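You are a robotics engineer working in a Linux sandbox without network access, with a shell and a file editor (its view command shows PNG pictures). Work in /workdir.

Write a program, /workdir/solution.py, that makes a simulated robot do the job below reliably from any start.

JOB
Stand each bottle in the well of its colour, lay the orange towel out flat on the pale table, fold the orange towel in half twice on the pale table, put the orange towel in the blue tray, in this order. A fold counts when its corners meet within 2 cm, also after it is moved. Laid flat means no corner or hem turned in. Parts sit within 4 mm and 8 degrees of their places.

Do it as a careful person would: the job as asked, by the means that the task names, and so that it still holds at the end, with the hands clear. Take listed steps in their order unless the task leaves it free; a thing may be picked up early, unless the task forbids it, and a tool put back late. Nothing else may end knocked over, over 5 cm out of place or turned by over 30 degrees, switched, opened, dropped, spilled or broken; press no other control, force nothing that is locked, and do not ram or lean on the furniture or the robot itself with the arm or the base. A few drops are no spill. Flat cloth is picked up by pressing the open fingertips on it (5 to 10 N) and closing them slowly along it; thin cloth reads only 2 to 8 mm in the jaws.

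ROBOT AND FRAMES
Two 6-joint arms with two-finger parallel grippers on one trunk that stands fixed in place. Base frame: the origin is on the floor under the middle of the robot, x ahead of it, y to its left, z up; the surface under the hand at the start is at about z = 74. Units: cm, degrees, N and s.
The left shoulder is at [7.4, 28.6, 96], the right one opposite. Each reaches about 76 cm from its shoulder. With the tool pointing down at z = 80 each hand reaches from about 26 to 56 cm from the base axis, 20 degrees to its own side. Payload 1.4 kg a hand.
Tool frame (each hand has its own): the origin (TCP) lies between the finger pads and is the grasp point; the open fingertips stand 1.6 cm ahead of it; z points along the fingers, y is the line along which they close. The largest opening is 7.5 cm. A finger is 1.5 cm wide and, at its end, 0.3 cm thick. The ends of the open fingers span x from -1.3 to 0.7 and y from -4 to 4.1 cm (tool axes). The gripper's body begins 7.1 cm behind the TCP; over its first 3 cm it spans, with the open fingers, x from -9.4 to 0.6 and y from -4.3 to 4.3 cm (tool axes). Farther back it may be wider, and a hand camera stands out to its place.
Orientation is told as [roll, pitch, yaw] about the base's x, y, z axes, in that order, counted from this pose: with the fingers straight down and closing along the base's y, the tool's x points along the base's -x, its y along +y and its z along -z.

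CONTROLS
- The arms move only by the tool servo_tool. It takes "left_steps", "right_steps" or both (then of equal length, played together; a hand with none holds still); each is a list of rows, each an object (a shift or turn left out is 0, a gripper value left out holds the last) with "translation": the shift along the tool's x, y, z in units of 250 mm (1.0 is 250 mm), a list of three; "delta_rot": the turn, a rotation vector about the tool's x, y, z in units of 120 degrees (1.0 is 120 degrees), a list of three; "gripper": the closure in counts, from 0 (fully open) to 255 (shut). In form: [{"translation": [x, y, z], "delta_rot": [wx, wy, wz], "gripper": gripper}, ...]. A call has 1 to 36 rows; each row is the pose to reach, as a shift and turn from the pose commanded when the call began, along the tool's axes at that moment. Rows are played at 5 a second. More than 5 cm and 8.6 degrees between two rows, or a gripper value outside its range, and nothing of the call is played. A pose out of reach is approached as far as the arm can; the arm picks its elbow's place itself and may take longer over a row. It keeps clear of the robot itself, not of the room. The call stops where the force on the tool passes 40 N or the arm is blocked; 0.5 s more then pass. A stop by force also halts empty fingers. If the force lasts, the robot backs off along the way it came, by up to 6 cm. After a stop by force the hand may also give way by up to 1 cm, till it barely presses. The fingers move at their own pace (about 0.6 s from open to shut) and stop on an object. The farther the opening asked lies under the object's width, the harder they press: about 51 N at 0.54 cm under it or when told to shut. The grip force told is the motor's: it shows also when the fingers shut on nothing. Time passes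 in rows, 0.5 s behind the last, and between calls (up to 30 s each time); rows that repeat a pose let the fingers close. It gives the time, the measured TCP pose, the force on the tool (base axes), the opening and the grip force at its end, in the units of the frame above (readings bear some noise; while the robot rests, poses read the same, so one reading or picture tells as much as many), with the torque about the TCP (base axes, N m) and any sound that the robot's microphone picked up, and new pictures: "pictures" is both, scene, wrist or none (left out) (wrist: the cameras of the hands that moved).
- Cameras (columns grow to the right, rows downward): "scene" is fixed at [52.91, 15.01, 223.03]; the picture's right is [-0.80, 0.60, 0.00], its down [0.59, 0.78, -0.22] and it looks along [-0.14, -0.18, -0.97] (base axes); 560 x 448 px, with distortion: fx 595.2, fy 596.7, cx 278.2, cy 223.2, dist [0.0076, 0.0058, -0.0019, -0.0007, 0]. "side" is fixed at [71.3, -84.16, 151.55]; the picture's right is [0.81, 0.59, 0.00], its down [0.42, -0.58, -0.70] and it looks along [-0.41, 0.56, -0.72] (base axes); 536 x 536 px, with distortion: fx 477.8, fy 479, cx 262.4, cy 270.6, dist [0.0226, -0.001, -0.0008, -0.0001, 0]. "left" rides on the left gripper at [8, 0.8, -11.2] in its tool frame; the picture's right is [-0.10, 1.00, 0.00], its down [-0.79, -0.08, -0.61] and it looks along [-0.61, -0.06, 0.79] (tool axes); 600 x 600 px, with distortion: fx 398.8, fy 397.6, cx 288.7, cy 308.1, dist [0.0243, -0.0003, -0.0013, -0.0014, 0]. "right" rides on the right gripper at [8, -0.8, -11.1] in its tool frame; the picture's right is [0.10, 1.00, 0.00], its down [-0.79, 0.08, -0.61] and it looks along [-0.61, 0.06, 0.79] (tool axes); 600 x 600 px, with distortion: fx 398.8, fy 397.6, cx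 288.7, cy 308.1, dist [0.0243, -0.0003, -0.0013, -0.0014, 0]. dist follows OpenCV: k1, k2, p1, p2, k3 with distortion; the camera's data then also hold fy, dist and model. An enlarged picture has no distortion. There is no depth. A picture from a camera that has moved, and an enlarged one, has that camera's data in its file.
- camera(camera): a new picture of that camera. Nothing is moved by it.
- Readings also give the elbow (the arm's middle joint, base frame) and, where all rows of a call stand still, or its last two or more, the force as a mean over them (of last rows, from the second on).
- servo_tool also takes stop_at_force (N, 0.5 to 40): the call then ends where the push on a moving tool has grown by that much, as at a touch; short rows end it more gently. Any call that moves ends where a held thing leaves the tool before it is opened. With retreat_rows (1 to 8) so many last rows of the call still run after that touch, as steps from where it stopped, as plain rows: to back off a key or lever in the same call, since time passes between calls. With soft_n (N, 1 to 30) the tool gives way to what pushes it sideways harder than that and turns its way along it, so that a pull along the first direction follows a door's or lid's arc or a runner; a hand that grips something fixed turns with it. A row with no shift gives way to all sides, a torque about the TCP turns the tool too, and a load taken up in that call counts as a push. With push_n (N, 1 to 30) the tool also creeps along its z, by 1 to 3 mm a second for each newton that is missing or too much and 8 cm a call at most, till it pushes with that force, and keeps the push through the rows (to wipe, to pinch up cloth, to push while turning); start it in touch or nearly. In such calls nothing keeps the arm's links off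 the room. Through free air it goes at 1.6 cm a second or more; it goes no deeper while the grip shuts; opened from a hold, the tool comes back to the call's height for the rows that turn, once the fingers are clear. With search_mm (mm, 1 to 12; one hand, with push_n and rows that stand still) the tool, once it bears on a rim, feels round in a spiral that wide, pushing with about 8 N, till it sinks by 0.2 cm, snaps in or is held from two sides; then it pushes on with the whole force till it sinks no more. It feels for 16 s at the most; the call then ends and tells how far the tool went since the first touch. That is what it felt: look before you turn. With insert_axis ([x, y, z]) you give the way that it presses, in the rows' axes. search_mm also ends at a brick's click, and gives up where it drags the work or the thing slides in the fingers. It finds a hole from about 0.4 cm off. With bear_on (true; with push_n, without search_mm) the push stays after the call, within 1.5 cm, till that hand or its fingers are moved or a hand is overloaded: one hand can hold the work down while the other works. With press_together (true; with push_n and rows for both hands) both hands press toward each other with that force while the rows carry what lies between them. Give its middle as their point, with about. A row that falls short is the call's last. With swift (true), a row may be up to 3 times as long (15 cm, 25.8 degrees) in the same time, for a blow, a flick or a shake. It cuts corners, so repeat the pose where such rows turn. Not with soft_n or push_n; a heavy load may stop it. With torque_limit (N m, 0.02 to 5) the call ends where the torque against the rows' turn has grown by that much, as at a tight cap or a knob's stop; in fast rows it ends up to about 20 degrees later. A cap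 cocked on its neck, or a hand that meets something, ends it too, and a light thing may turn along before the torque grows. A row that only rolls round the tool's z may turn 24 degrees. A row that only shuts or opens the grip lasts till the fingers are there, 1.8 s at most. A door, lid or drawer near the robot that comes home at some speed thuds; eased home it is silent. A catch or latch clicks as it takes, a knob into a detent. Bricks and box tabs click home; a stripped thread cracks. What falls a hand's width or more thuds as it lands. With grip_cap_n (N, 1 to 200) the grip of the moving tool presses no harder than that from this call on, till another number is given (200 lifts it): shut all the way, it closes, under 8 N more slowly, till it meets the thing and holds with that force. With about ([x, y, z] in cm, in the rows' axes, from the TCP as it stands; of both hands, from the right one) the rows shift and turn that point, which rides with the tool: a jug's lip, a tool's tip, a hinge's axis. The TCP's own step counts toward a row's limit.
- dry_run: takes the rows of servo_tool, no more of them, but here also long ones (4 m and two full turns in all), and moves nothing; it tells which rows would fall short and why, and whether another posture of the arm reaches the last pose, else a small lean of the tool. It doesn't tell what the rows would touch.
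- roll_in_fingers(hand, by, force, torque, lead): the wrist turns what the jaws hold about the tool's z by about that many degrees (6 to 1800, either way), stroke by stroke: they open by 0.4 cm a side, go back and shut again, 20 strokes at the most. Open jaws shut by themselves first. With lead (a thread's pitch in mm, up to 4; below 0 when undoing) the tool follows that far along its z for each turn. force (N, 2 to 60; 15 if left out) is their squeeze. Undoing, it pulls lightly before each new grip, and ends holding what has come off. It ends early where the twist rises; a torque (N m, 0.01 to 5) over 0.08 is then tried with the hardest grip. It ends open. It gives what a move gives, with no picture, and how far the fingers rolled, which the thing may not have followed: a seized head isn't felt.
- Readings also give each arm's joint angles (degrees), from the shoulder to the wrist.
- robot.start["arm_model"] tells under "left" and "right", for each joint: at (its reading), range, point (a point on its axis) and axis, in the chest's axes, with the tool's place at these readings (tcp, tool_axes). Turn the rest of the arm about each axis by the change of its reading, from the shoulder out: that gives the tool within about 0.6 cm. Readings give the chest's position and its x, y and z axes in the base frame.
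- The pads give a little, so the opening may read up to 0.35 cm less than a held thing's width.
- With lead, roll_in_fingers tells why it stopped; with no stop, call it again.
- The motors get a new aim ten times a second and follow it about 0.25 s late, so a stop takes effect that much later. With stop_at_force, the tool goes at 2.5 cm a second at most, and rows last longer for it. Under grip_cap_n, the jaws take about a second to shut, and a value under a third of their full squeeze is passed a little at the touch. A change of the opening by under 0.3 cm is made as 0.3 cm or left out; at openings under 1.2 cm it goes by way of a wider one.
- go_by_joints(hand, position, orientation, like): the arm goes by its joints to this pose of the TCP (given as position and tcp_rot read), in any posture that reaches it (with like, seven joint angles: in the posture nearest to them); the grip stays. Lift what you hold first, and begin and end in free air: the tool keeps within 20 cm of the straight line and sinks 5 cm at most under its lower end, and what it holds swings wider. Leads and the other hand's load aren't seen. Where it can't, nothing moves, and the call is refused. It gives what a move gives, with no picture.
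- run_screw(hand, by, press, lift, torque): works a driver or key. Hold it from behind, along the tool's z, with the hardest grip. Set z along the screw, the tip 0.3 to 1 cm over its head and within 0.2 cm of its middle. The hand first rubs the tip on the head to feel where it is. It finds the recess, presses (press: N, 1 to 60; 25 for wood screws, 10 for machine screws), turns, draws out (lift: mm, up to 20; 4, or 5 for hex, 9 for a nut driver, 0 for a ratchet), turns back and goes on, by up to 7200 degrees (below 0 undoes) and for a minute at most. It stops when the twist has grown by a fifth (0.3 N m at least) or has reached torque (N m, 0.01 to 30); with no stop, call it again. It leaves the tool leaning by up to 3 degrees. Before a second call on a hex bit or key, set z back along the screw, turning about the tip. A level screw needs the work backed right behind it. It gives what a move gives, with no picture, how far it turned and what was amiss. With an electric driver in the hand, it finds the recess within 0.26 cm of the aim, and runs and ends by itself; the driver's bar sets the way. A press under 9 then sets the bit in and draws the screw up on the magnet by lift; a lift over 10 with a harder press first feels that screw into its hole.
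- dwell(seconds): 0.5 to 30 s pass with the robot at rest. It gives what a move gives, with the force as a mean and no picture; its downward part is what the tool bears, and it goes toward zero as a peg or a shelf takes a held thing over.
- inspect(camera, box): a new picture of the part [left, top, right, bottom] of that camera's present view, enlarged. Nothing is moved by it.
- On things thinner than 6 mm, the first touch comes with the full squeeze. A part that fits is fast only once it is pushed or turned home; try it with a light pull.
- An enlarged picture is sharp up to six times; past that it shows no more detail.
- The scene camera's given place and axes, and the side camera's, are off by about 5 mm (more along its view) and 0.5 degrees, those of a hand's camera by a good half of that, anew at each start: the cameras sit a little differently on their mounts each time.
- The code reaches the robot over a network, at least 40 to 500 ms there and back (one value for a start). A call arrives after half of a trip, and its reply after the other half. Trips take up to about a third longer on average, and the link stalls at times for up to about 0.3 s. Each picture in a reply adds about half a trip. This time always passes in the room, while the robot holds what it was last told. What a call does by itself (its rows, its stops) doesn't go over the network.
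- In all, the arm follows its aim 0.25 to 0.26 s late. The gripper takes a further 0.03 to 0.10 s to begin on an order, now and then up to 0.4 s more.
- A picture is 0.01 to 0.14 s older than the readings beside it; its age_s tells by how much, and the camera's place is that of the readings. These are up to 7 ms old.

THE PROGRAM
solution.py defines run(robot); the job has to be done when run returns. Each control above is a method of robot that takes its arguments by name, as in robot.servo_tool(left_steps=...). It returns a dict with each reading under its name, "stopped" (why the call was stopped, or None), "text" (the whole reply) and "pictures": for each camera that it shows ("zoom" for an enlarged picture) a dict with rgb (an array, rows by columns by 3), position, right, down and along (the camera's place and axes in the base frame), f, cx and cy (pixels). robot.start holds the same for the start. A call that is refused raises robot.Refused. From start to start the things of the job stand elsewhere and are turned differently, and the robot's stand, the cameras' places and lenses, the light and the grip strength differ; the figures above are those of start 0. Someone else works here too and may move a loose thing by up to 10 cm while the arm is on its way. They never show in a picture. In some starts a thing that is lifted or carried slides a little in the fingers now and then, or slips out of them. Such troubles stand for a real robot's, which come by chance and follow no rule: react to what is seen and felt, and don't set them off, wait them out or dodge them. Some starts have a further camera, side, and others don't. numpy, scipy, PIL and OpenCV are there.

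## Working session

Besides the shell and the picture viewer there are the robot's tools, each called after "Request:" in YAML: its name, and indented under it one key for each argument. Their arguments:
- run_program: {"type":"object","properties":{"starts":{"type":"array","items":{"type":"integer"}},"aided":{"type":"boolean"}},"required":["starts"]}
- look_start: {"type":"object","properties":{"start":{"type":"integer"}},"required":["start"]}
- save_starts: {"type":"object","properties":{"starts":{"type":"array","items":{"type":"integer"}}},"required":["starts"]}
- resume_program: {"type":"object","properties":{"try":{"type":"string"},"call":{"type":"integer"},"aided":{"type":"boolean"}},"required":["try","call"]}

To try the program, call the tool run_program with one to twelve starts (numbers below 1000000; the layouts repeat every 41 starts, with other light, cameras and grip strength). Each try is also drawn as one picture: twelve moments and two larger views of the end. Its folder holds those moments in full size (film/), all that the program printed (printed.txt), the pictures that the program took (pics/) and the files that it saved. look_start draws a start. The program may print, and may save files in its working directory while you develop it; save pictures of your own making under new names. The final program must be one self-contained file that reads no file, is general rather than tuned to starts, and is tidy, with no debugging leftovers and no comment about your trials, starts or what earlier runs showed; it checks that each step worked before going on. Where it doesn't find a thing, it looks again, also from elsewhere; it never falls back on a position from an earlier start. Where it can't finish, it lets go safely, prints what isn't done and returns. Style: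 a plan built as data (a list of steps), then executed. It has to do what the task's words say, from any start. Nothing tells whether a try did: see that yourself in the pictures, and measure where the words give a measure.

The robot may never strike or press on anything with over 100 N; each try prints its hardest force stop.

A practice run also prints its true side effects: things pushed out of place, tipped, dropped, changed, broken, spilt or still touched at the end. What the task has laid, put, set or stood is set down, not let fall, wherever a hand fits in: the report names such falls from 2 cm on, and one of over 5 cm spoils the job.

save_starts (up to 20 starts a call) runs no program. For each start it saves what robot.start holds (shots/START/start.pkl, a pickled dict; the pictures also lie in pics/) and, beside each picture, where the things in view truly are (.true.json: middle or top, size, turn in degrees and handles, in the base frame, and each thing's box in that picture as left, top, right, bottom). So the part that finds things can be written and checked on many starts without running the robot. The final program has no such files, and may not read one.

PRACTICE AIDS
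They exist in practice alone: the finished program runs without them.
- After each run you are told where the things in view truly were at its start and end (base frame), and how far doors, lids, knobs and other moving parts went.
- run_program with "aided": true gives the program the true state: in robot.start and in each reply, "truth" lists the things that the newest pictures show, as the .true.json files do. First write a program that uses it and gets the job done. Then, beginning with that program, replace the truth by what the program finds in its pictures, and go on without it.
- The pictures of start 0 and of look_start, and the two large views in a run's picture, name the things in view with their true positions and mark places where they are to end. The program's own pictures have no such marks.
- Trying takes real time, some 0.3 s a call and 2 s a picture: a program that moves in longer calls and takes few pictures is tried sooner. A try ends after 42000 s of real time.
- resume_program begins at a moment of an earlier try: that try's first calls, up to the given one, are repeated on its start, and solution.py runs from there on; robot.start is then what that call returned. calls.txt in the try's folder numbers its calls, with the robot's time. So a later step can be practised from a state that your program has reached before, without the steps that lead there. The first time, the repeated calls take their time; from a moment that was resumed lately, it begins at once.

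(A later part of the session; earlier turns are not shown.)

```bash
cd /workdir && cat src/p7_cloth.py src/p6_towel_see.py
```

```text
# ---------------------------------------------------------------- handling cloth

EMPTY_JAWS = 0.03
SPLAY = 36.0
TILTS = combinations(*[range(-105, 106, 15)] * 3).T
TILTS = TILTS[norm(TILTS) <= 106]
PLATE_BERTH = OWN_BODY[0]._replace(rounding=1.5)

# One finger pins the cloth at the anchor. The other starts outside it, lower by the tilt, and
# sweeps along the bearing inward. Without drift, both sweep toward each other.
Pinch = namedtuple("Pinch", "anchor inward opening tilt drift", defaults=[1])


def best_pair(poses, costs):
    """The least cost for one or both hands, and the pose or row of poses that each takes for it."""
    if len(poses) == 1:
        (hand, total), = costs.items()
        return total.min(), {hand: chosen(poses[hand], total.argmin())}
    few = {hand: np.argsort(costs[hand])[:90] for hand in HANDS}
    (left, radii), (right, _) = (arm_balls(hand, chosen(poses[hand], few[hand]), HAND_ROOM)
                                 for hand in HANDS)
    gap = norm(left[:, None, ..., :7, None, :] - right[..., None, :7, :]) - radii[:7, None] - radii[:7]
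    total = (costs["left"][few["left"], None] + costs["right"][few["right"]]
             + tightness(gap.reshape(*gap.shape[:2], -1).min(-1)))
    picks = np.unravel_index(total.argmin(), total.shape)
    return total.min(), {hand: chosen(poses[hand], few[hand][k]) for hand, k in zip(HANDS, picks)}


def to_inner_finger(pinch, R):
    return R[..., 1] * np.sign(R[..., 1] @ heading(pinch.inward))[..., None]


def closed_to(pinch, pose, width):
    """The pose at which jaws that have closed to this width keep to the anchor and to the table."""
    drift = pinch.drift * (pinch.opening - width) / 2
    return shifted(pose, drift * to_inner_finger(pinch, pose.R) * [1, 1, -1])


def plan_pinches(rig, pinches, obstacles, freedom, then=None, yaws=(90, -90), leans=range(-30, 43, 6),
                 play=20):
    """The cost and the hands' poses for their pinches.

    freedom tells how far the jaws may turn. then gives each hand a motion that is to follow, and
    play how far they may turn during that.
    """
    off, flip, lean = combinations(freedom * np.arange(-2, 3) / 1.5, yaws, leans)
    poses, costs, obstacles = {}, {}, obstacles + [PLATE_BERTH]
    for hand, pinch in pinches.items():
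        R = (attitude(pinch.inward + flip + off, 0, -np.sign(flip) * pinch.tilt)
             @ turn_by(np.outer(lean, [0, -1, 0])))
        tips = pinch.anchor - pinch.opening / 2 * to_inner_finger(pinch, R)
        # A leaning finger stands on one corner of its end.
        tips += 0.5 * R[..., 0] * np.clip(3 * R[:, 2:, 0], -1, 1)
        poses[hand] = low = tip_pose(tips, R)
        other = rig.arms[opposite(hand)].aim if len(pinches) == 1 else None
        costs[hand] = (off / freedom) ** 2 + (lean / 25) ** 2 + sum(
            awkwardness(rig, hand, pose, obstacles, opening, other) / 2.5 for pose, opening in (
                (aloft(low), pinch.opening), (shifted(low, 7 * UP), pinch.opening),
                (low, pinch.opening), (closed_to(pinch, low, 1.0), 1.0)))
        if then:
            later = awkwardness(rig, hand, joined(then[hand], low), obstacles)
            change = np.hypot(np.subtract.outer(off + flip, off + flip), np.subtract.outer(lean, lean))
            costs[hand] += np.minimum((later + (change / play) ** 2).min(1), 30)
    return best_pair(poses, costs)


def hover(rig, poses, obstacles, opening):
    """Bring open hands a little over their poses, from above."""
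    approach(rig, {hand: aloft(pose) for hand, pose in poses.items()}, obstacles, opening=opening)
    rig.travel({hand: [shifted(pose, z * UP) for z in (7, 5)] for hand, pose in poses.items()})


def gather(rig, hand, pinch, pose):
    """Press open fingertips on the cloth, and close them along it."""
    widths = np.r_[[pinch.opening] * 4, np.arange(pinch.opening, 1.2, -0.5), 0]
    # Rows in which a hand stands still would each wait for the fingers.
    way = {hand: [shifted(closed_to(pinch, pose, width), 0.12 * (1 - k % 2) * pose.R[:, 0])
                  for k, width in enumerate(widths)]}
    pressing = {"push_n": 6, "insert_axis": (-UP @ pose.R).tolist()}
    stopped = rig.move(way, opening=widths, **pressing)
    if stopped and rig.arms[hand].opening > pinch.opening - 1:
        stopped = rig.move(way, opening=widths, loaded=True)
    if stopped:
        rig.set_jaws([hand], 0.0, **pressing)


def pinch_cloth(rig, pinches, poses, obstacles, thickness=EMPTY_JAWS):
    """Pinch up cloth of at least this thickness; gives where each hand's inner finger came down on it."""
    rig.travel({hand: [shifted(pose, z * UP) for z in (2.8, 1.6, 0.9, 0.4, 0)] for hand, pose in poses.items()},
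               loaded=True)
    pinned = {hand: pinches[hand].anchor + rig.arms[hand].pose.p - pose.p for hand, pose in poses.items()}
    for hand, pose in poses.items():
        gather(rig, hand, pinches[hand], pose)
    dbg("dragged", [rig.arms[h].tip - pinned[h] for h in poses], [rig.arms[h].opening for h in poses])  #dbg
    if min(rig.arms[hand].opening for hand in poses) < thickness:
        let_go(rig, {hand: -heading(pinches[hand].inward) for hand in poses}, obstacles)
        raise Trouble("a pinch missed the cloth, or a layer of it")
    rig.travel({hand: [Pose(rig.arms[hand].pose.p + 3.5 * UP, pose.R)]
                for hand, pose in poses.items()}, speed=8)
    check_hold(rig, poses)
    return pinned


def holding(rig):
    return [hand for hand, arm in rig.arms.items() if EMPTY_JAWS < arm.opening < 3]


def check_hold(rig, hands):
    for hand in hands:
        if hand not in holding(rig):
            raise Trouble(f"the {hand} hand holds no cloth")


def pursue(rig, ways, **options):
    """Lead hands through their waypoints, going on where a pose between two of them falls short."""
    hand = next(iter(ways))
    for _ in range(4):
        path = stacked([rig.arms[hand].aim] + ways[hand]).p
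        stopped = rig.move(ways, **options)
        if stopped != OUT_OF_REACH:
            break
        away = norm(path - rig.arms[hand].pose.p)
        passed = np.argmin(away[:-1] + away[1:] - norm(np.diff(path, axis=0)))
        ways = {name: way[passed:] for name, way in ways.items()}
    return stopped


def carry(rig, stations, obstacles, pitching=0.5, **options):
    """Lead held cloth through stations.

    A station is ({hand: the fingertip's place with the tool's axes}, how far these may turn).
    pitching is what a turn about the line between the hands costs, as against other turns.
    """
    poses = {hand: arm.aim for hand, arm in rig.arms.items()}
    ways, obstacles = {hand: [] for hand in stations[0][0]}, obstacles + [PLATE_BERTH]
    for tips, freedom in stations:
        between = unit(tips["left"].p - tips["right"].p) if len(tips) > 1 else np.zeros(3)
        tilts = TILTS @ turn("z", -bearing(between))
        turned = (norm(tilts) ** 2 + (pitching - 1) * (tilts @ between) ** 2) / freedom ** 2
        choices, costs = {}, {}
        for hand, tip in tips.items():
            choices[hand] = tip_pose(tip.p, turn_by(tilts) @ tip.R)
            motion = norm(inverse(hand, choices[hand]) - inverse(hand, poses[hand]))
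            other = None if len(tips) > 1 else poses[opposite(hand)]
            costs[hand] = (turned + (motion / 120) ** 2
                           + awkwardness(rig, hand, choices[hand], obstacles, other=other))
        cost, best = best_pair(choices, costs)
        dbg("  carry", [(h[0], tips[h].p, turn_vector(best[h].R @ tips[h].R.T).round()) for h in tips], cost)  #dbg
        if np.isinf(cost):
            raise Trouble("the cloth cannot be carried there")
        poses.update(best)
        for hand in tips:
            ways[hand].append(best[hand])
    stopped = pursue(rig, ways, loaded=len(ways) > 1, **options)
    if stopped and (stopped == OUT_OF_REACH or "stop_at_force" not in options):
        raise Trouble(stopped)
    check_hold(rig, ways)


def station(yaws, line, ahead, height, span, splay, freedom, lean=0.0):
    """Hands over a line on the table; splay turns their jaws toward the corners' diagonals.

    ahead, height, splay and lean are for both hands alike, or pairs for the left and the right one.
    """
    rows = np.transpose(np.broadcast_arrays(ahead, [span / 2, -span / 2], height, splay, lean))
    return {hand: Pose(placed(line, row[:3]),
                       line.R @ turn("y", -row[4]) @ attitude(yaws[hand] + HANDS[hand] * row[3]))
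            for hand, row in zip(HANDS, rows) if hand in yaws}, freedom


def paired(hand, own, other):
    """A hand's own value and the other hand's, as a pair for the left and the right one."""
    return (own, other) if hand == "left" else (other, own)


def yaw_to_cloth(pinch, pose):
    return 90 * np.sign(wrapped(yaw_of(pose.R) - pinch.inward))


def let_go(rig, outward, obstacles, dabs=()):
    """Open the jaws with the inner fingers at rest, and leave each the way that its hem points.

    On their way these fingers dab the hem down, at the given distances.
    """
    aims, widths = {hand: rig.arms[hand].aim for hand in outward}, np.arange(1.5, 5.6)

    def leg(hand, width, along, rise):
        aim = aims[hand]
        drift = aim.R[:, 1] * np.sign(aim.R[:, 1] @ outward[hand])
        pose = shifted(aim, drift * (width - 0.5) / 2 + along * outward[hand] + rise * UP)
        lowest = placed(pose, FINGERTIP)[2] - abs(drift[2]) * width / 2
        return shifted(pose, max(TABLE_Z + 0.9 - lowest, 0) * UP)

    def room_along(hand, way):
        return min(clearance(hand, stacked(way), obstacles + [PLATE_BERTH], widths[-1]).min(), 0.3)

    rig.move({hand: [leg(hand, w, 0, 0) for w in widths] for hand in aims}, opening=widths, loaded=True)
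    # A hem that is to be dabbed at its very end is first left free to spring open.
    path = [(0, 2.2), (dabs[0] - 1, 1)] if dabs and dabs[0] > 1 else []
    path += [(at + 0.2 * k, rise) for at in dabs for k, rise in enumerate((0.2, -1.1, -1.1, 0.3))]
    path += [(dabs[-1] + 1, 2), (dabs[-1] + 1.2, 4)] if dabs else [(0.6, 0.3), (1, 2), (1.5, 4)]
    rig.move({hand: max(([leg(hand, widths[-1], share * along, rise) for along, rise in path]
                         for share in (1, 0.5, 0)), key=partial(room_along, hand)) for hand in aims},
             speed=8, loaded=True)
    raise_hands(rig, obstacles, outward)


# ---------------------------------------------------------------- seeing the towel

TOWEL_LENGTH, TOWEL_WIDTH, LAYER = 44.8, 29.8, 0.6
# Points of the outline, anticlockwise and a quarter of a cm apart, and which of them are truly
# the towel's edge rather than that of the picture or of an arm.
Outline = namedtuple("Outline", "points sure")
# inward halves the corner; flaw is near 0 where it is square and sharp, with straight sides.
Corner = namedtuple("Corner", "point inward angle flaw")
# Corners and sides run anticlockwise from the near left; ragged is the outline's distance from them.
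Sheet = namedtuple("Sheet", "pose corners sides ragged")


def find_towel(view, hidden, height=LAYER):
    """The towel's outline in a view; hidden tells which points of the table cannot be seen."""
    orange = coloured(view, "orange")
    parts = patches(morph(mask_from_above(view, orange, TABLE), cv2.MORPH_OPEN, 3), 900)
    if not parts:
        raise Trouble("the orange towel is not in sight")
    extent = TABLE.point(np.argwhere(parts[0]))
    grid = Grid(extent.min(0) - 5, extent.max(0) + 5, 0.08)
    mask = morph(mask_from_above(view, orange, grid, TABLE_Z + 0.7 * height), cv2.MORPH_OPEN, 2)
    points = traced(mask, grid)
    beside = points + 0.7 * unit(np.cross(np.roll(points, -2, 0) - np.roll(points, 2, 0), UP))
    on_wood = minimum_filter1d(sample(wooden(view), view.pixel(beside)), 7, mode="wrap") > 0.9
    return Outline(points, view.shows(points, 4) & (on_wood | ~hidden(points)))


def traced(mask, grid):
    contours = cv2.findContours(mask.astype(np.uint8), cv2.RETR_EXTERNAL, cv2.CHAIN_APPROX_NONE)[0]
    if not contours:
        raise Trouble("the orange towel cannot be made out")
    points = smoothed(grid.point(max(contours, key=cv2.contourArea)[:, 0, ::-1]), 2)
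    along = np.r_[0, np.cumsum(norm(np.diff(points, axis=0)))]
    return np.stack([np.interp(np.arange(0, along[-1], 0.25), along, v) for v in points.T], -1)


def sharp_edges(shade, step):
    """How much more a picture changes across a short line than it does round about."""
    offsets, rises = at_height(step * (np.indices((31, 31)).T - 15), 0), []
    for facing in range(0, 180, 12):
        across, along, _ = (offsets @ turn("z", facing)).T
        kernels = (across * np.exp(-(across / width) ** 2 - (along / 0.7) ** 2) for width in (0.13, 0.45))
        fine, broad = (cv2.filter2D(shade, -1, kernel / np.sum(kernel * across)) for kernel in kernels)
        rises.append(np.minimum(abs(fine), (fine - broad) * np.sign(fine)))
    return np.max(rises, axis=0)


def find_top(view, outline, height):
    """The outline of the towel's top layer, whose edges shade the layers under it."""
    grid, z = Grid(outline.points.min(0) - 2, outline.points.max(0) + 2, 0.08), TABLE_Z + height
    cloth = mask_from_above(view, coloured(view, "orange"), grid, z)
    green = view.from_above(view.rgb[..., 1].astype(np.float32), grid, z)
    edges = sharp_edges(np.log(green + 10), grid.step)
    plain = morph(cloth & (edges < 2.4 * np.median(edges[cloth])), cv2.MORPH_ERODE, 3)
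    points = traced(morph((patches(plain) or [plain])[0], cv2.MORPH_DILATE, 6) & cloth, grid)
    return Outline(points, view.shows(points, 4))


def smoothed(loop, sigma):
    return gaussian_filter1d(loop, sigma, axis=0, mode="wrap")


def area_within(points):
    return np.cross(points, np.roll(points, -1, 0))[:, 2].sum() / 2


def find_corners(outline):
    """All places where the outline juts out."""
    loop = smoothed(outline.points, 1.2)
    near, middle, far = (np.array([np.roll(loop, -k, 0), np.roll(loop, k, 0)]) for k in (4, 10, 16))
    sides = unit(far - near)
    angle = (bearing(sides[1]) - bearing(sides[0])) % 360
    bent = norm(np.cross(middle - near, sides)).sum(0)
    blunt = norm(np.cross(outline.points - near, sides)).sum(0)
    flaw = ((angle - 88) / 15) ** 2 + (bent / 0.2) ** 2 + (np.maximum(blunt - 0.25, 0) / 0.3) ** 2
    jut = (bearing(middle[1] - loop) - bearing(middle[0] - loop)) % 360
    peaks = ((jut == minimum_filter1d(jut, 21, mode="wrap")) & (jut < 155)
             & minimum_filter1d(outline.sure, 17, mode="wrap"))
    inward = unit(np.cross(UP, middle[0] - middle[1]))
    return [Corner(outline.points[k], inward[k], angle[k], flaw[k]) for k in np.flatnonzero(peaks)]


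def sight_lowest(view):
    """The line of sight to the lowest point of the hanging towel, if that is in view."""
    mask = morph(coloured(view, "orange"), cv2.MORPH_OPEN, 3)
    for part in patches(mask, 1500):
        rays = unit(view.ray(np.argwhere(part)[:, ::-1]))
        if rays[:, 2].max() > 0.4:
            dbg_lowest(view, mask, unit(rays[rays[:, 2] < rays[:, 2].min() + 0.015].mean(0)))  #dbg
            return view.pose.p, unit(rays[rays[:, 2] < rays[:, 2].min() + 0.015].mean(0))
    return None


def crossing(sights, guess):
    """The point nearest to lines of sight, and by how much they miss it; guess settles what they leave open."""
    def misses(point):
        return np.array([np.cross(point - eye, ray) for eye, ray in sights])

    point = least_squares(lambda point: np.append(misses(point), 0.06 * (point - guess)[:2]), guess).x
    return point, norm(misses(point)).max()


def edge_between(left, right):
    """A frame in the middle of an edge, with its y toward the left end."""
    return frame(at_height((left + right) / 2, TABLE_Z), bearing(left - right) - 90)


def fit_sheet(outline):
    """The four-sided figure that is nearest to an outline."""
    facing = (cv2.minAreaRect(outline.points[:, :2].astype(np.float32))[2] + 45) % 90 - 45
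    corners = outline.points[(outline.points @ heading(facing + 135 + 90 * np.arange(4)).T).argmax(0)]
    sides = np.roll(corners, -1, 0) - corners
    inside = np.cross(unit(sides), outline.points[:, None] - corners)[..., 2].min(1)
    facing = bearing(sides[1] - sides[3] + np.cross(UP, sides[0] - sides[2]))
    return Sheet(frame(corners.mean(0), facing), corners, norm(sides), abs(inside).max())


def find_far_edge(outline, near, width):
    """The frame of the edge that stays on the table while the one at near is lifted."""
    points = outline.points[outline.sure]
    points = points[local(near, points)[:, 0] > 12]
    if len(points) < 40:
        raise Trouble("the towel's far edge is not in sight")
    guess = Pose(placed(near, [np.percentile(local(near, points)[:, 0], 85), 0, 0]), near.R)
    points = points[local(guess, points)[:, 0] > -9]
    spread = np.array([5, 2, 0, 0, 0, 8])

    def misses(values):
        seen = local(moved(guess, values * spread), points)
        return np.r_[np.maximum(seen[:, 0], abs(seen[:, 1]) - width / 2) / 0.3, values]

    return moved(guess, spread * least_squares(misses, np.zeros(6), loss="soft_l1").x)


def corner_reach(points, pose, radius=1.0):
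    """How far points reach outward along both axes of a frame, at its far and its near corners."""
    seen = local(pose, points)[:, :2] * np.array([[1, 1], [1, -1], [-1, 1], [-1, -1]])[:, None]
    return np.array([q[norm(q - q[q.sum(1).argmax()]) < radius].max(0) for q in seen])
```

```bash
cd /workdir && cat > dev/t1.py <<'E'
# compact timeline
import sys,re,glob
for d in sorted(glob.glob(f'/workdir/runs/{sys.argv[1]}_start*'),key=lambda d:int(d.split('start')[1])):
    if sys.argv[2:] and d.split('start')[1] not in sys.argv[2:]: continue
    out=[];last=None
    ab={'calibrate':'cal','find the bottles':'bench','stand each':'b','find the towel':'see','make room':'ROOM','lay the towel':'FLAT','fold the towel in half again':'F2','fold the towel in half':'F1','bring the tray':'FETCH','put the towel':'PUT','put the tray':'BACK','leave the hands':'CLR'}
    for l in open(d+'/log.txt'):
        m=re.match(r'\[(\d+) (\d+)s\] (.*)',l)
        if not m: continue
        n,t,s=m.groups();o=None
        if s.startswith('STEP'):
            k=next(v for a,v in ab.items() if s[5:].startswith(a))
            o=f'{k}@{t}[{n}]' if k not in('b','cal','bench','see') else None
            if k=='b': o='b'
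        elif s.startswith('TROUBLE'): o='!'+s[8:40].strip()
        elif s.startswith('LENGTH'): o='L%.0f'%float(s.split()[1])
        elif s.startswith('span'): o='S%.0f'%float(s.split()[2])
        elif s.startswith('LAID'): o=s.split()[1][:5]
        elif s.startswith('MEASURED'): o='gap'+s.split()[-1]
        elif s.startswith('slide') and last!='slide': o='slide'
        elif s.startswith('RESURVEY'): o='RESURVEY'
        if o: 
            out.append(o);last=o
    txt=' '.join(out)
    print(d.split('/')[-1],txt[:1100],'END',t,'\n')
E
python3 dev/t1.py 081
```

```text
081_start0 b b b b b b b FLAT@316[208] L33 L50 S26 shake FLAT@496[275] draw_ F1@542[293] gap1.04 F2@581[311] gap1.56 FETCH@616[329] PUT@644[341] !a pinch missed the cloth, or a l PUT@677[359] !a pinch missed the cloth, or a l ROOM@709[377] FLAT@736[391] !a pinch missed the cloth, or a l FLAT@762[406] L35 L46 !no tip of the towel is in reach FLAT@906[463] L48 S30 shake FLAT@1012[504] !the left hand missed the hanging FLAT@1159[559] L23 L42 END 1310 

081_start8 b b b b b ROOM@173[137] FLAT@193[150] L47 S27 shake FLAT@297[191] L49 S26 shake FLAT@416[242] draw_ F1@459[260] gap1.16 F2@493[278] gap1.3 FETCH@526[296] PUT@549[308] ROOM@582[325] FLAT@604[338] L31 L47 S21 shake FLAT@766[404] L50 S26 shake FLAT@869[446] draw_ F1@912[464] gap0.69 F2@945[482] gap0.89 FETCH@978[500] PUT@1000[512] BACK@1032[529] END 1053 

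081_start14 b b b b b ROOM@138[116] FLAT@154[128] L44 S26 shake FLAT@258[169] draw_ F1@301[187] gap0.83 F2@338[205] gap2.06 FLAT@369[223] L30 L46 S21 shake FLAT@529[289] L37 L49 !no tip of the towel is in reach FLAT@662[346] L39 L50 !no tip of the towel is in reach FLAT@795[403] L50 S23 shake FLAT@895[446] !the left hand missed the hanging FLAT@997[488] L30 !the right hand holds no cloth FLAT@1066[518] L51 S23 shake FLAT@1164[558] draw_ FLAT@1206[576] shake FLAT@1245[594] draw_ F1@1288[612] gap0.7 F2@1323[630] gap2.93 FLAT@1353[648] END 1364 

081_start15 b b b b b b !the left hand missed the red bot FLAT@254[184] L50 S37 L51 S25 shake FLAT@438[252] L50 S26 shake FLAT@537[293] draw_ F1@581[311] gap0.81 F2@617[329] gap1.15 FETCH@650[347] PUT@674[359] !a pinch missed the cloth, or a l PUT@704[377] BACK@736[393] END 756 

081_start16 b b b b b FLAT@298[181] L29 L52 S27 shake FLAT@493[250] draw_ F1@542[268] gap0.43 F2@581[286] gap0.61 FETCH@617[304] PUT@643[316] BACK@679[332] END 704 

081_start17 b b b b b FLAT@278[194] L28 L47 S25 shake FLAT@477[276] draw_ F1@521[294] gap1.01 F2@560[313] gap1.99 FLAT@594[331] L33 L48 S22 shake FLAT@765[399] draw_ F1@811[417] gap0.85 F2@849[436] gap1.56 FETCH@882[454] PUT@904[466] ROOM@945[486] FLAT@968[499] L29 L48 !no tip of the towel is in reach FLAT@1113[557] L49 S21 shake FLAT@1218[598] draw_ F1@1263[616] !out of reach F1@1277[626] slide F1@1296[635] !out of reach F1@1310[645] slide F1@1328[654] gap2.76 FLAT@1365[673] END 1365 

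081_start18 b b b b !the left hand missed the green b b !the left hand missed the green b b !stopped in row 4 (left hand): th b b !the left hand missed the green b b !the left hand missed the green b b !the left hand missed the green b b !the left hand missed the green b b !the left hand missed the green b b !the left hand missed the green b b !the left hand missed the green b b !the left hand missed the green b b !the left hand missed the green b b !the left hand missed the green b b !the left hand missed the green b b !the left hand missed the green b b !the left hand missed the green b b !the left hand missed the green b b !the left hand missed the green b b !the left hand missed the green b b !the left hand missed the green b b !the left hand missed the green b b !the left hand missed the green b b !the left hand missed the green b b !the left hand missed the green b b !the left hand missed the green b b !the left hand missed the green b FLAT@790[341] L42 L50 S23 shake FLAT@967[405] L45 !no tip of the towel is in reach FLAT@1046[435] L50 S26 shake FLAT@1158[473] draw_ F1@1209[491] gap1.3 F2@ END 1431 

081_start19 b b b !stopped in row 3 (left hand): th b !stopped in row 3 (left hand): th b b !stopped in row 4 (right hand): t b b FLAT@270[195] L44 S27 shake FLAT@375[237] !the towel's corners are out of r FLAT@379[242] slide FLAT@397[251] draw_ F1@440[269] gap0.78 F2@475[288] gap0.81 FETCH@508[306] PUT@528[318] BACK@560[334] END 579 

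081_start20 b b b b b b b ROOM@256[193] FLAT@277[206] L50 S26 shake FLAT@385[246] draw_ F1@431[264] !out of reach !out of reach !out of reach !out of reach F1@495[308] !out of reach !out of reach !out of reach !out of reach F1@530[340] slide !out of reach !out of reach !out of reach !out of reach F1@571[372] slide !out of reach !out of reach !out of reach !out of reach F1@606[396] slide !out of reach !out of reach !out of reach !out of reach F1@640[420] slide !out of reach !out of reach !out of reach !out of reach F1@672[440] slide !out of reach !out of reach !out of reach !out of reach F1@704[460] slide !out of reach !out of reach !out of reach !out of reach F1@735[480] slide !out of reach !out of reach !out of reach !out of reach F1@766[500] slide !out of reach !out of reach !out of reach !out of reach F1@796[520] slide !out of reach !out of reach !out of reach !out of reach F1@826[540] slide !out of reach !out of reach !out of reach !out of reach F1@856[560] slide !out of reach !out of reach !out of reach !out of reach F1@886[580] slide !out of reach !out of reach !out of reach !out of reach  END 1018 

081_start21 b b b !out of reach b !the red bottle does not go into b b b b b FLAT@425[290] L45 S23 shake FLAT@536[331] L50 S26 shake FLAT@641[374] draw_ F1@686[392] gap1.12 F2@723[410] gap1.12 FETCH@758[428] PUT@782[440] !a pinch missed the cloth, or a l PUT@811[457] !a pinch missed the cloth, or a l ROOM@840[474] FLAT@861[487] L32 L47 S24 shake FLAT@1061[567] !the towel's corners are out of r FLAT@1065[572] slide FLAT@1087[581] draw_ F1@1131[599] gap1.27 F2@1167[617] gap1.27 FETCH@1200[635] PUT@1222[647] BACK@1256[663] END 1277 

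081_start22 b b b b b FLAT@185[141] !out of reach FLAT@218[158] L41 L52 !no tip of the towel is in reach FLAT@357[213] L52 S22 shake FLAT@458[253] L50 S27 shake FLAT@587[302] draw_ F1@632[320] gap1.28 F2@668[338] gap1.92 FLAT@701[356] L33 L48 S19 L48 !no tip of the towel is in reach FLAT@911[440] L49 S22 shake FLAT@1018[480] !stopped in row 4 (left hand): th FLAT@1041[492] L46 S20 !the right hand missed the hangin FLAT@1248[582] L50 S24 shake FLAT@1354[623] draw_ F1@1399[641] gap0.53 F2@1435[659] gap1.09 FETCH@1467[677] PUT@1489[689] BACK@1523[705] END 1523 

081_start23 b b b b b FLAT@262[166] L50 S24 shake FLAT@376[206] draw_ FLAT@424[224] shake FLAT@468[242] draw_ FLAT@515[260] shake FLAT@560[278] draw_ FLAT@607[296] shake FLAT@651[314] draw_ FLAT@698[332] shake FLAT@743[350] draw_ FLAT@790[368] L51 S24 shake FLAT@902[411] draw_ FLAT@948[429] L50 S24 shake FLAT@1062[469] draw_ FLAT@1108[487] L49 S23 shake FLAT@1212[526] draw_ FLAT@1260[544] shake FLAT@1303[562] draw_ FLAT@1350[580] shake FLAT@1394[598] END 1394 
```

```bash
cd /workdir && cat dev/p2.py; python3 dev/p2.py 081; for s in 0 8 15 16 17 18 19 21 22; do echo "== $s"; awk '/STEP put the towel/{p=1} /STEP (put the tray|lay|make)/{p=0} p' runs/081_start$s/log.txt | grep -E "take corners|dragged|IN TRAY|TOP|TOWEL|TROUBLE" | cut -c1-260; done
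```

```text
#!/usr/bin/env python3
# p2.py RUNNO: quartered strip: per end (L free, R held), 2nd hem and footprint corner minus bottom hem: (out over hems, out over the end)
import sys,os,glob,pickle,numpy as np
np.set_printoptions(precision=1,suppress=True,linewidth=220,floatmode='fixed',sign=' ')
def states(d):
    last=None
    with open(d+'/views.pkl','rb') as f:
        while True:
            try: v=pickle.load(f)
            except EOFError: break
            t=v['truth'].get('orange towel')
            if t and v['name']=='scene' and t['top_z']<78.8 and t['lies_open']<0.36:
                if last is None or np.abs(np.array(t['own_corners'])-last).max()>0.35: yield v['n'],t
                last=np.array(t['own_corners'])
def report(d):
    order=None
    for n,t in states(d):
        c,q=np.array(t['own_corners']),np.array(t['corners']);D=np.linalg.norm((c[:,None]-c)[...,:2],axis=-1)
        if np.sort(D[0])[1]>5 or np.sort(D[0])[2]<22: continue
        ends=[np.argsort(D[0])[:2],np.argsort(D[0])[2:]];mid=q.mean(0)[:2];y=(c[ends[0]].mean(0)-c[ends[1]].mean(0))[:2];y/=np.linalg.norm(y);x=np.array([y[1],-y[0]])
        if (c.mean(0)[:2]-mid)@x<0: ends=ends[::-1];x,y=-x,-y
        if order is None: order=[e[np.argsort(c[e,2])] for e in ends]
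        Q=np.c_[(q[:,:2]-mid)@x,(q[:,:2]-mid)@y];out='';worst=0
        k=[np.argmax(Q@[a,b]) for a,b in((1,1),(-1,1),(1,-1),(-1,-1))]
        y=(q[k[1]]-q[k[3]])[:2];y/=np.linalg.norm(y);x=np.array([y[1],-y[0]])
        for name,e,s,kk,ks in zip('LR',order,(1,-1),(k[0],k[2]),(k[1],k[3])):
            P=np.vstack([c[e],q[kk]]);R=np.c_[(P-P[0])[:,:2]@x,s*(P-P[0])[:,:2]@y];g=np.linalg.norm(R[:,None]-R,axis=-1).max()
            out+=' %s %s %s w %.1f gap %.1f |'%(name,R[1],R[2],(q[kk]-q[ks])[:2]@x,g)
        print('  %3d'%n,'tray ' if mid[1]<-30 else 'table',out,'len %.1f %.1f %.1f'%(D[order[0][0],order[1][0]],D[order[0][1],order[1][1]],np.linalg.norm((q[k[0]]-q[k[2]])[:2])),'top %.1f'%(t['top_z']-74))
for d in sorted(sum((glob.glob(f'/workdir/runs/{r}*') for r in sys.argv[1:]),[])):
    print(os.path.basename(d));report(d)
081_start0
  328 table  L [ 0.3 -1.1] [ 0.0  0.0] w 11.4 gap 1.1 | R [-0.7  0.7] [-0.7  0.7] w 11.1 gap 1.0 | len 29.6 29.3 30.3 top 3.5
  358 table  L [ 0.7 -1.2] [ 0.0  0.0] w 11.0 gap 1.4 | R [ 1.2  0.3] [ 1.2  0.3] w 9.7 gap 1.2 | len 29.1 28.2 29.3 top 4.3
  376 table  L [ 0.8 -1.0] [ 0.8 -1.0] w 12.2 gap 1.3 | R [ 0.3  0.6] [ 0.3  0.6] w 9.5 gap 0.7 | len 28.1 27.7 27.7 top 4.4
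  405 table  L [ 0.8 -1.3] [ 0.0  0.0] w 12.1 gap 1.5 | R [ 0.1  0.7] [ 0.1  0.7] w 10.0 gap 0.7 | len 29.7 29.1 30.4 top 4.3
081_start14
  222 table  L [ 0.6 -0.7] [ 0.3 -0.2] w 11.0 gap 0.9 | R [ 0.2  0.2] [ 1.4 -0.3] w 11.4 gap 1.4 | len 29.4 28.9 28.9 top 3.4
  647 table  L [ 0.0 -0.2] [  2.6  29.3] w 12.0 gap 29.6 | R [ 0.5 -0.2] [  0.2  27.6] w 11.8 gap 27.8 | len 29.2 29.6 27.8 top 4.1
081_start15
  346 table  L [ 0.2 -0.7] [ 0.0  0.0] w 11.3 gap 0.7 | R [-0.6  0.7] [-0.6  0.7] w 10.7 gap 0.9 | len 29.1 29.1 29.8 top 3.2
  376 table  L [ 1.5 -0.5] [ 1.5 -0.5] w 11.2 gap 1.6 | R [ 0.3  0.1] [ 0.3  0.1] w 10.5 gap 0.3 | len 29.1 28.7 28.7 top 3.5
  392 table  L [ 0.7 -0.3] [ 0.7 -0.3] w 11.7 gap 0.8 | R [ 0.5 -0.5] [ 0.6 -0.2] w 10.5 gap 0.7 | len 28.7 27.9 28.2 top 4.0
  404 tray   L [ 0.7 -0.4] [ 0.7 -0.4] w 11.7 gap 0.8 | R [ 0.3  0.5] [ 0.3  0.5] w 10.6 gap 0.6 | len 28.8 28.9 28.9 top 3.7
081_start16
  303 table  L [ 0.4 -0.4] [ 0.1  0.2] w 10.6 gap 0.7 | R [ 0.0  0.1] [ 0.0  0.1] w 10.9 gap 0.1 | len 29.2 28.9 29.5 top 3.3
  331 table  L [ 0.9 -0.3] [ 0.9 -0.3] w 10.9 gap 0.9 | R [ 0.4  0.8] [ 0.4  0.8] w 10.9 gap 0.9 | len 28.8 29.3 29.3 top 3.7
  343 tray   L [ 0.9 -0.3] [ 0.9 -0.3] w 11.0 gap 1.0 | R [ 0.3  0.8] [ 0.3  0.8] w 10.9 gap 0.8 | len 28.9 29.3 29.3 top 3.7
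081_start17
  330 table  L [ 0.5 -1.7] [ 0.0  0.0] w 11.5 gap 1.7 | R [-0.6  0.8] [-0.6  0.8] w 11.9 gap 1.0 | len 29.6 28.7 30.4 top 3.7
  453 table  L [ 0.4 -0.1] [  0.8  29.1] w 12.2 gap 29.2 | R [-0.7 -0.6] [-0.4 29.2] w 11.8 gap 29.8 | len 29.1 29.8 29.2 top 3.3
  481 table  L [-0.6  0.7] [  0.2  28.7] w 11.9 gap 28.7 | R [-3.8  1.0] [-0.2 28.7] w 11.7 gap 28.7 | len 28.7 27.2 28.7 top 3.8
  498 tray   L [-0.5  0.7] [  0.3  28.9] w 12.1 gap 28.9 | R [-3.9  0.9] [-0.3 28.9] w 11.8 gap 28.9 | len 28.9 27.5 28.9 top 3.7
081_start18
  526 table  L [ 0.2 -0.8] [ 1.1 -0.6] w 11.6 gap 1.2 | R [ 0.0  0.1] [ 0.0  0.1] w 10.8 gap 0.1 | len 29.6 28.9 29.1 top 3.3
  556 table  L [ 1.3 -0.2] [ 1.9  0.1] w 9.8 gap 1.9 | R [ 1.0  1.3] [ 1.8  0.6] w 12.5 gap 1.9 | len 27.8 28.9 28.5 top 4.1
  573 table  L [ 1.5 -0.2] [ 2.4 -0.0] w 10.1 gap 2.4 | R [ 1.5  1.6] [ 2.4  1.1] w 12.6 gap 2.6 | len 27.3 28.7 28.4 top 4.6
  585 tray   L [ 1.5 -0.0] [ 2.2  0.1] w 10.1 gap 2.2 | R [ 1.5  1.7] [ 2.3  1.2] w 12.7 gap 2.6 | len 27.4 29.0 28.7 top 4.5
081_start19
  305 table  L [ 0.4 -0.8] [ 0.0  0.0] w 11.3 gap 0.9 | R [ 0.3 -0.7] [ 0.0  0.0] w 10.6 gap 0.8 | len 29.1 27.6 29.1 top 4.1
  333 table  L [ 2.1  0.6] [ 2.1  0.6] w 12.0 gap 2.2 | R [ 0.2 -0.2] [ 0.2 -0.2] w 11.0 gap 0.3 | len 28.3 28.7 28.7 top 3.7
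  345 tray   L [ 2.2  0.5] [ 2.2  0.5] w 12.1 gap 2.2 | R [ 0.2 -0.2] [ 0.2 -0.2] w 11.0 gap 0.2 | len 28.4 28.8 28.8 top 3.7
081_start20
081_start21
  427 table  L [ 0.3 -1.0] [ 0.0  0.0] w 11.2 gap 1.0 | R [-0.6  0.8] [-0.6  0.8] w 11.2 gap 1.0 | len 29.5 29.3 30.3 top 3.3
  456 table  L [ 1.0 -1.1] [ 0.0  0.0] w 9.5 gap 1.5 | R [ 0.0  0.7] [ 0.0  0.7] w 10.7 gap 0.7 | len 28.6 28.2 29.3 top 4.3
  473 table  L [ 0.7 -0.8] [ 0.7 -0.8] w 11.6 gap 1.1 | R [-0.2  0.4] [-0.2  0.4] w 9.9 gap 0.4 | len 28.2 27.9 27.9 top 3.9
  634 table  L [ 0.5  0.5] [  1.1  29.2] w 12.0 gap 29.2 | R [-0.9 -1.1] [-0.3 28.7] w 11.4 gap 29.8 | len 29.2 29.8 28.7 top 3.3
  662 table  L [ 0.5  0.5] [  0.5  28.6] w 11.1 gap 28.6 | R [-1.7 -0.5] [-0.0 28.1] w 11.0 gap 28.7 | len 28.0 28.1 28.7 top 3.8
  674 tray   L [ 0.6  0.7] [  0.8  28.9] w 11.4 gap 28.9 | R [-1.7 -0.7] [-0.3 28.3] w 11.0 gap 29.1 | len 28.4 28.4 28.9 top 3.8
081_start22
  355 table  L [ 0.2 -0.9] [ 0.0  0.0] w 10.9 gap 0.9 | R [-0.6  0.8] [ 1.1  0.2] w 12.4 gap 1.8 | len 29.4 29.3 29.6 top 3.3
  676 table  L [-0.5  0.3] [  1.0  29.7] w 12.2 gap 29.7 | R [-0.2 -0.0] [-1.0 29.7] w 11.2 gap 29.7 | len 29.7 29.4 29.7 top 3.3
  704 table  L [-0.8 -0.2] [  1.0  29.2] w 12.5 gap 29.5 | R [ 0.3 -0.1] [-0.7 29.1] w 11.5 gap 29.2 | len 29.1 29.5 29.2 top 3.7
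081_start23
081_start8
  295 table  L [ 0.8 -0.7] [ 0.8 -0.7] w 11.9 gap 1.1 | R [-0.2  0.7] [-0.2  0.7] w 11.8 gap 0.7 | len 29.4 29.4 29.4 top 3.2
  324 table  L [ 1.6 -1.2] [ 2.1 -1.2] w 11.1 gap 2.4 | R [ 1.0  1.4] [ 1.0  1.4] w 12.2 gap 1.7 | len 28.6 28.8 28.7 top 3.9
  337 tray   L [ 1.3 -1.4] [ 1.8 -1.3] w 11.2 gap 2.2 | R [ 0.9  1.6] [ 0.9  1.6] w 12.5 gap 1.8 | len 28.7 28.9 29.0 top 3.9
  499 table  L [-0.7  0.5] [ 0.2  0.1] w 11.7 gap 0.9 | R [ 0.2  0.0] [ 0.3  0.2] w 11.1 gap 0.4 | len 29.1 29.6 29.4 top 3.2
  528 table  L [-0.8  0.4] [ 0.3 -0.2] w 11.5 gap 1.2 | R [ 0.5  0.2] [ 0.5  0.2] w 11.0 gap 0.5 | len 28.6 29.2 28.6 top 4.0
  540 tray   L [-0.7  0.2] [ 0.0  0.0] w 11.2 gap 0.7 | R [ 0.3  0.3] [ 0.3  0.3] w 11.0 gap 0.4 | len 28.7 29.2 28.9 top 3.9
== 0
[341 644s] take corners 4.13 {'left': (np.float64(1.0), array([ 0.3 , -0.25, -0.92])), 'right': (np.float64(-6.0), array([ 0.03,  0.26, -0.97]))}
[348 662s] dragged [array([ 0.87, -0.27, -0.89]), array([-0.09,  0.01, -0.98])] [0.85, 1.29]
[352 669s] TROUBLE a pinch missed the cloth, or a layer of it 
[359 677s] TOWEL area 352.17 at [ 50.7  -12.13] -4.81 sides [29.23  9.53 29.07 10.81] ragged 1.64 flaws [2.5, 2.1, 1.6, 1.5]
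[359 677s] TOP 0.81 [1.49 1.4 ] [0.97 0.75] [0.06 0.32] [0.43 0.84] 4 1.56
[359 677s] take corners 5.18 {'left': (np.float64(-2.0), array([ 0.28, -0.32, -0.9 ])), 'right': (np.float64(-4.0), array([ 0.02,  0.31, -0.95]))}
[366 695s] dragged [array([ 1.05, -0.35, -1.1 ]), array([-0.02, -0.04, -1.44])] [0.89, 1.52]
[369 700s] TROUBLE a pinch missed the cloth, or a layer of it 
[377 709s] TOWEL area 341.99 at [ 50.77 -13.56] -5.95 sides [27.67  9.49 27.53 12.06] ragged 1.52 flaws [4.2, 1.9, 4.1, 1.5]
[377 709s] TOP 0.82 [1.45 1.06] [1.06 0.66] [0.05 0.35] [0.56 1.1 ] 4 1.56
== 8
[308 549s] take corners 7.35 {'left': (np.float64(4.0), array([ 0.41, -0.23, -0.88])), 'right': (np.float64(-1.0), array([ 0.11,  0.26, -0.96]))}
[315 566s] dragged [array([ 1.36, -0.27, -0.97]), array([-0.07, -0.06, -1.28])] [1.29, 1.09]
[325 582s] TOWEL area 354.12 at [ 30.55 -23.48] -0.16 sides [28.56 11.96 27.58 10.74] ragged 1.7 flaws [1.0, 13.1, 9.5, 4.1, 42.4, 0.9]
[325 582s] TOP 0.9 [0.13 1.73] [0.92 0.34] [0.12 0.26] [0.16 0.38] 4 1.3
[325 582s] IN TRAY 1.0 [-14.89  -5.77   0.  ] [15.49  7.78  0.  ]
[512 1000s] take corners 5.49 {'left': (np.float64(4.0), array([ 0.31, -0.24, -0.92])), 'right': (np.float64(2.0), array([ 0.19,  0.26, -0.94]))}
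[519 1016s] dragged [array([ 0.92, -0.62, -0.64]), array([ 0.6 , -0.28, -1.23])] [1.29, 1.34]
[529 1032s] TOWEL area 299.65 at [ 30.67 -20.85] 3.57 sides [28.53 10.43 28.32 10.8 ] ragged 0.63 flaws [5.3, 1.6, 0.9, 31.1, 3.3]
[529 1032s] TOP 0.97 [-0.04  0.48] [-0.08  0.38] [ 0.16 -0.01] [0.22 0.43] 4 0.89
[529 1032s] IN TRAY 1.0 [-14.83  -5.53   0.  ] [14.8   6.28  0.  ]
== 15
[359 674s] take corners 2.26 {'left': (np.float64(-1.0), array([ 0.1 , -0.26, -0.96])), 'right': (np.float64(-3.0), array([ 0.12,  0.25, -0.96]))}
[366 691s] dragged [array([-0.34, -0.2 , -1.45]), array([ 0.09,  0.11, -0.89])] [1.29, 0.89]
[369 696s] TROUBLE a pinch missed the cloth, or a layer of it 
[377 704s] TOWEL area 339.04 at [50.48 -4.73] -0.67 sides [29.52 10.37 28.59 10.97] ragged 0.88 flaws [1.3, 1.4, 2.4, 2.4]
[377 704s] TOP 0.88 [0.35 0.72] [0.25 0.57] [0.21 0.35] [0.23 0.24] 4 1.15
[377 704s] take corners 3.56 {'left': (np.float64(-3.0), array([ 0.08, -0.31, -0.95])), 'right': (np.float64(0.0), array([ 0.1 ,  0.31, -0.95]))}
[384 721s] dragged [array([-0.39, -0.07, -1.53]), array([ 0.15, -0.03, -1.64])] [1.22, 1.18]
[393 736s] TOWEL area 329.93 at [26.85 -7.18] 1.02 sides [28.14 10.31 27.99 11.57] ragged 1.62 flaws [2.8, 0.7, 0.6, 0.7]
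[393 736s] TOP 0.91 [0.48 0.21] [-0.05  0.07] [0.28 0.28] [0.3  0.44] 4 1.15
[393 736s] IN TRAY 1.0 [-15.14  -5.52   0.  ] [13.84  7.34  0.  ]
== 16
[316 643s] take corners 2.75 {'left': (np.float64(0.0), array([ 0.2 , -0.26, -0.94])), 'right': (np.float64(0.0), array([ 0.1 ,  0.26, -0.96]))}
[323 663s] dragged [array([ 0.31, -0.22, -1.1 ]), array([-0.27, -0.03, -0.9 ])] [1.27, 1.2]
[332 679s] TOWEL area 321.14 at [30.88 -9.61] 0.25 sides [28.65 10.6  28.9  10.63] ragged 1.32 flaws [2.9, 0.5, 36.8, 37.2, 0.8, 0.6]
[332 679s] TOP 0.94 [-0.25  0.3 ] [-0.2   0.22] [0.32 0.19] [0.39 0.11] 4 0.61
[332 679s] IN TRAY 1.0 [-14.6   -4.91   0.  ] [14.81  7.43  0.  ]
== 17
[466 904s] take corners 2.77 {'left': (np.float64(-3.0), array([ 0.19, -0.27, -0.94])), 'right': (np.float64(-4.0), array([ 0.12,  0.25, -0.96]))}
[473 922s] dragged [array([ 0.52, -0.22, -1.39]), array([ 0.03, -0.15, -1.28])] [1.46, 1.13]
[486 945s] TOWEL area 359.06 at [27.43 -6.48] -3.32 sides [28.52 11.61 28.3  11.85] ragged 1.11 flaws [0.9, 0.1, 6.1, 0.6]
[486 945s] TOP 0.86 [1.45 0.13] [0.68 0.23] [0.15 0.24] [0.23 0.41] 4 1.56
[486 945s] IN TRAY 0.7 [ -2.07 -18.73   0.  ] [11.76 10.79  0.  ]
== 18
[539 1323s] take corners 7.54 {'left': (np.float64(-3.0), array([ 0.38, -0.28, -0.88])), 'right': (np.float64(-1.0), array([ 0.11,  0.26, -0.96]))}
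[546 1345s] dragged [array([ 2.05, -0.84, -0.8 ]), array([-0.24,  0.05, -1.6 ])] [0.99, 0.9]
[550 1352s] TROUBLE a pinch missed the cloth, or a layer of it 
[557 1362s] TOWEL area 329.92 at [ 49.23 -17.02] -8.26 sides [28.01 12.64 28.69 10.34] ragged 1.22 flaws [21.1, 2.1, 1.6, 1.1, 3.7]
[557 1362s] TOP 0.96 [0.46 0.15] [0.35 0.6 ] [-0.08  0.16] [-0.08  0.77] 4 1.73
[557 1362s] take corners 7.26 {'left': (np.float64(-3.0), array([ 0.28, -0.32, -0.9 ])), 'right': (np.float64(-10.0), array([ 0.06,  0.3 , -0.95]))}
[564 1384s] dragged [array([ 1.45, -0.5 , -1.43]), array([-0.42, -0.03, -1.85])] [0.99, 1.11]
[574 1404s] TOWEL area 328.58 at [ 29.03 -18.3 ] -2.42 sides [27.94 12.37 28.52 10.13] ragged 1.48 flaws [2.8, 0.9, 1.3, 0.8]
[574 1404s] TOP 0.97 [0.37 0.12] [0.23 0.22] [0.   0.11] [0.19 1.01] 4 1.73
[574 1404s] IN TRAY 1.0 [-14.19  -5.39   0.  ] [15.37  7.81  0.  ]
== 19
[318 528s] take corners 2.76 {'left': (np.float64(-3.0), array([ 0.19, -0.27, -0.94])), 'right': (np.float64(-1.0), array([ 0.11,  0.26, -0.96]))}
[325 545s] dragged [array([ 0.65, -0.21, -1.02]), array([ 0.83,  0.25, -1.06])] [1.42, 1.33]
[334 560s] TOWEL area 342.34 at [ 28.37 -10.61] 6.49 sides [28.8  11.08 28.26 12.09] ragged 0.74 flaws [0.3, 0.4, 0.7, 0.3]
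[334 560s] TOP 0.87 [1.3  0.11] [0.2 0.3] [0.32 0.27] [0.35 0.16] 4 0.81
[334 560s] IN TRAY 1.0 [-15.37  -5.7    0.  ] [14.06  6.96  0.  ]
== 21
[440 782s] take corners 2.69 {'left': (np.float64(0.0), array([ 0.2 , -0.26, -0.94])), 'right': (np.float64(-4.0), array([ 0.02,  0.26, -0.97]))}
[447 799s] dragged [array([ 0.43, -0.15, -1.03]), array([-0.27, -0.14, -1.44])] [0.86, 1.38]
[450 804s] TROUBLE a pinch missed the cloth, or a layer of it 
[457 811s] TOWEL area 349.26 at [50.38 -9.86] -3.49 sides [29.5  10.57 27.97 10.64] ragged 1.22 flaws [0.9, 0.3, 2.3, 2.0]
[457 811s] TOP 0.86 [0.98 0.41] [0.82 0.11] [0.2  0.31] [0.31 0.18] 4 1.12
[457 811s] take corners 3.58 {'left': (np.float64(-7.0), array([ 0.16, -0.33, -0.93])), 'right': (np.float64(-1.0), array([ 0.  ,  0.31, -0.95]))}
[464 828s] dragged [array([ 0.55, -0.28, -1.42]), array([-0.44, -0.04, -1.71])] [0.88, 1.3]
[467 832s] TROUBLE a pinch missed the cloth, or a layer of it 
[474 840s] TOWEL area 330.74 at [ 49.61 -10.93] 0.04 sides [26.97  9.91 27.38 11.44] ragged 2.27 flaws [1.0, 1.2, 5.1, 2.6]
[474 840s] TOP 0.86 [1.34 0.16] [0.98 0.09] [0.09 0.29] [0.39 0.05] 4 1.12
[647 1222s] take corners 3.77 {'left': (np.float64(-2.0), array([ 0.19, -0.27, -0.94])), 'right': (np.float64(-3.0), array([ 0.01,  0.26, -0.97]))}
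[654 1241s] dragged [array([ 0.51, -0.05, -1.  ]), array([-0.26, -0.04, -1.66])] [1.04, 1.4]
[663 1256s] TOWEL area 325.93 at [ 28.79 -17.77] 0.2 sides [27.83 10.83 28.63 10.85] ragged 1.65 flaws [2.0, 0.5, 0.4, 2.2]
[663 1256s] TOP 0.96 [0.04 0.07] [0.25 0.13] [0.26 0.08] [0.22 0.54] 4 1.27
[663 1256s] IN TRAY 1.0 [-13.95  -5.48   0.  ] [15.02  7.56  0.  ]
== 22
[689 1489s] take corners 1.75 {'left': (np.float64(2.0), array([ 0.11, -0.25, -0.96])), 'right': (np.float64(0.0), array([ 0.1 ,  0.26, -0.96]))}
[696 1507s] dragged [array([ 0.02, -0.1 , -0.82]), array([ 0.41,  0.04, -1.23])] [1.18, 1.55]
[705 1523s] TOWEL area 364.08 at [ 29.9  -12.31] 5.72 sides [29.35 11.63 28.64 12.37] ragged 0.63 flaws [1.8, 0.5, 0.2, 0.2]
[705 1523s] TOP 0.87 [1.15 0.1 ] [0.88 0.34] [0.21 0.12] [0.22 0.46] 4 1.09
[705 1523s] IN TRAY 1.0 [-15.03  -5.9    0.  ] [15.14  7.63  0.  ]
```

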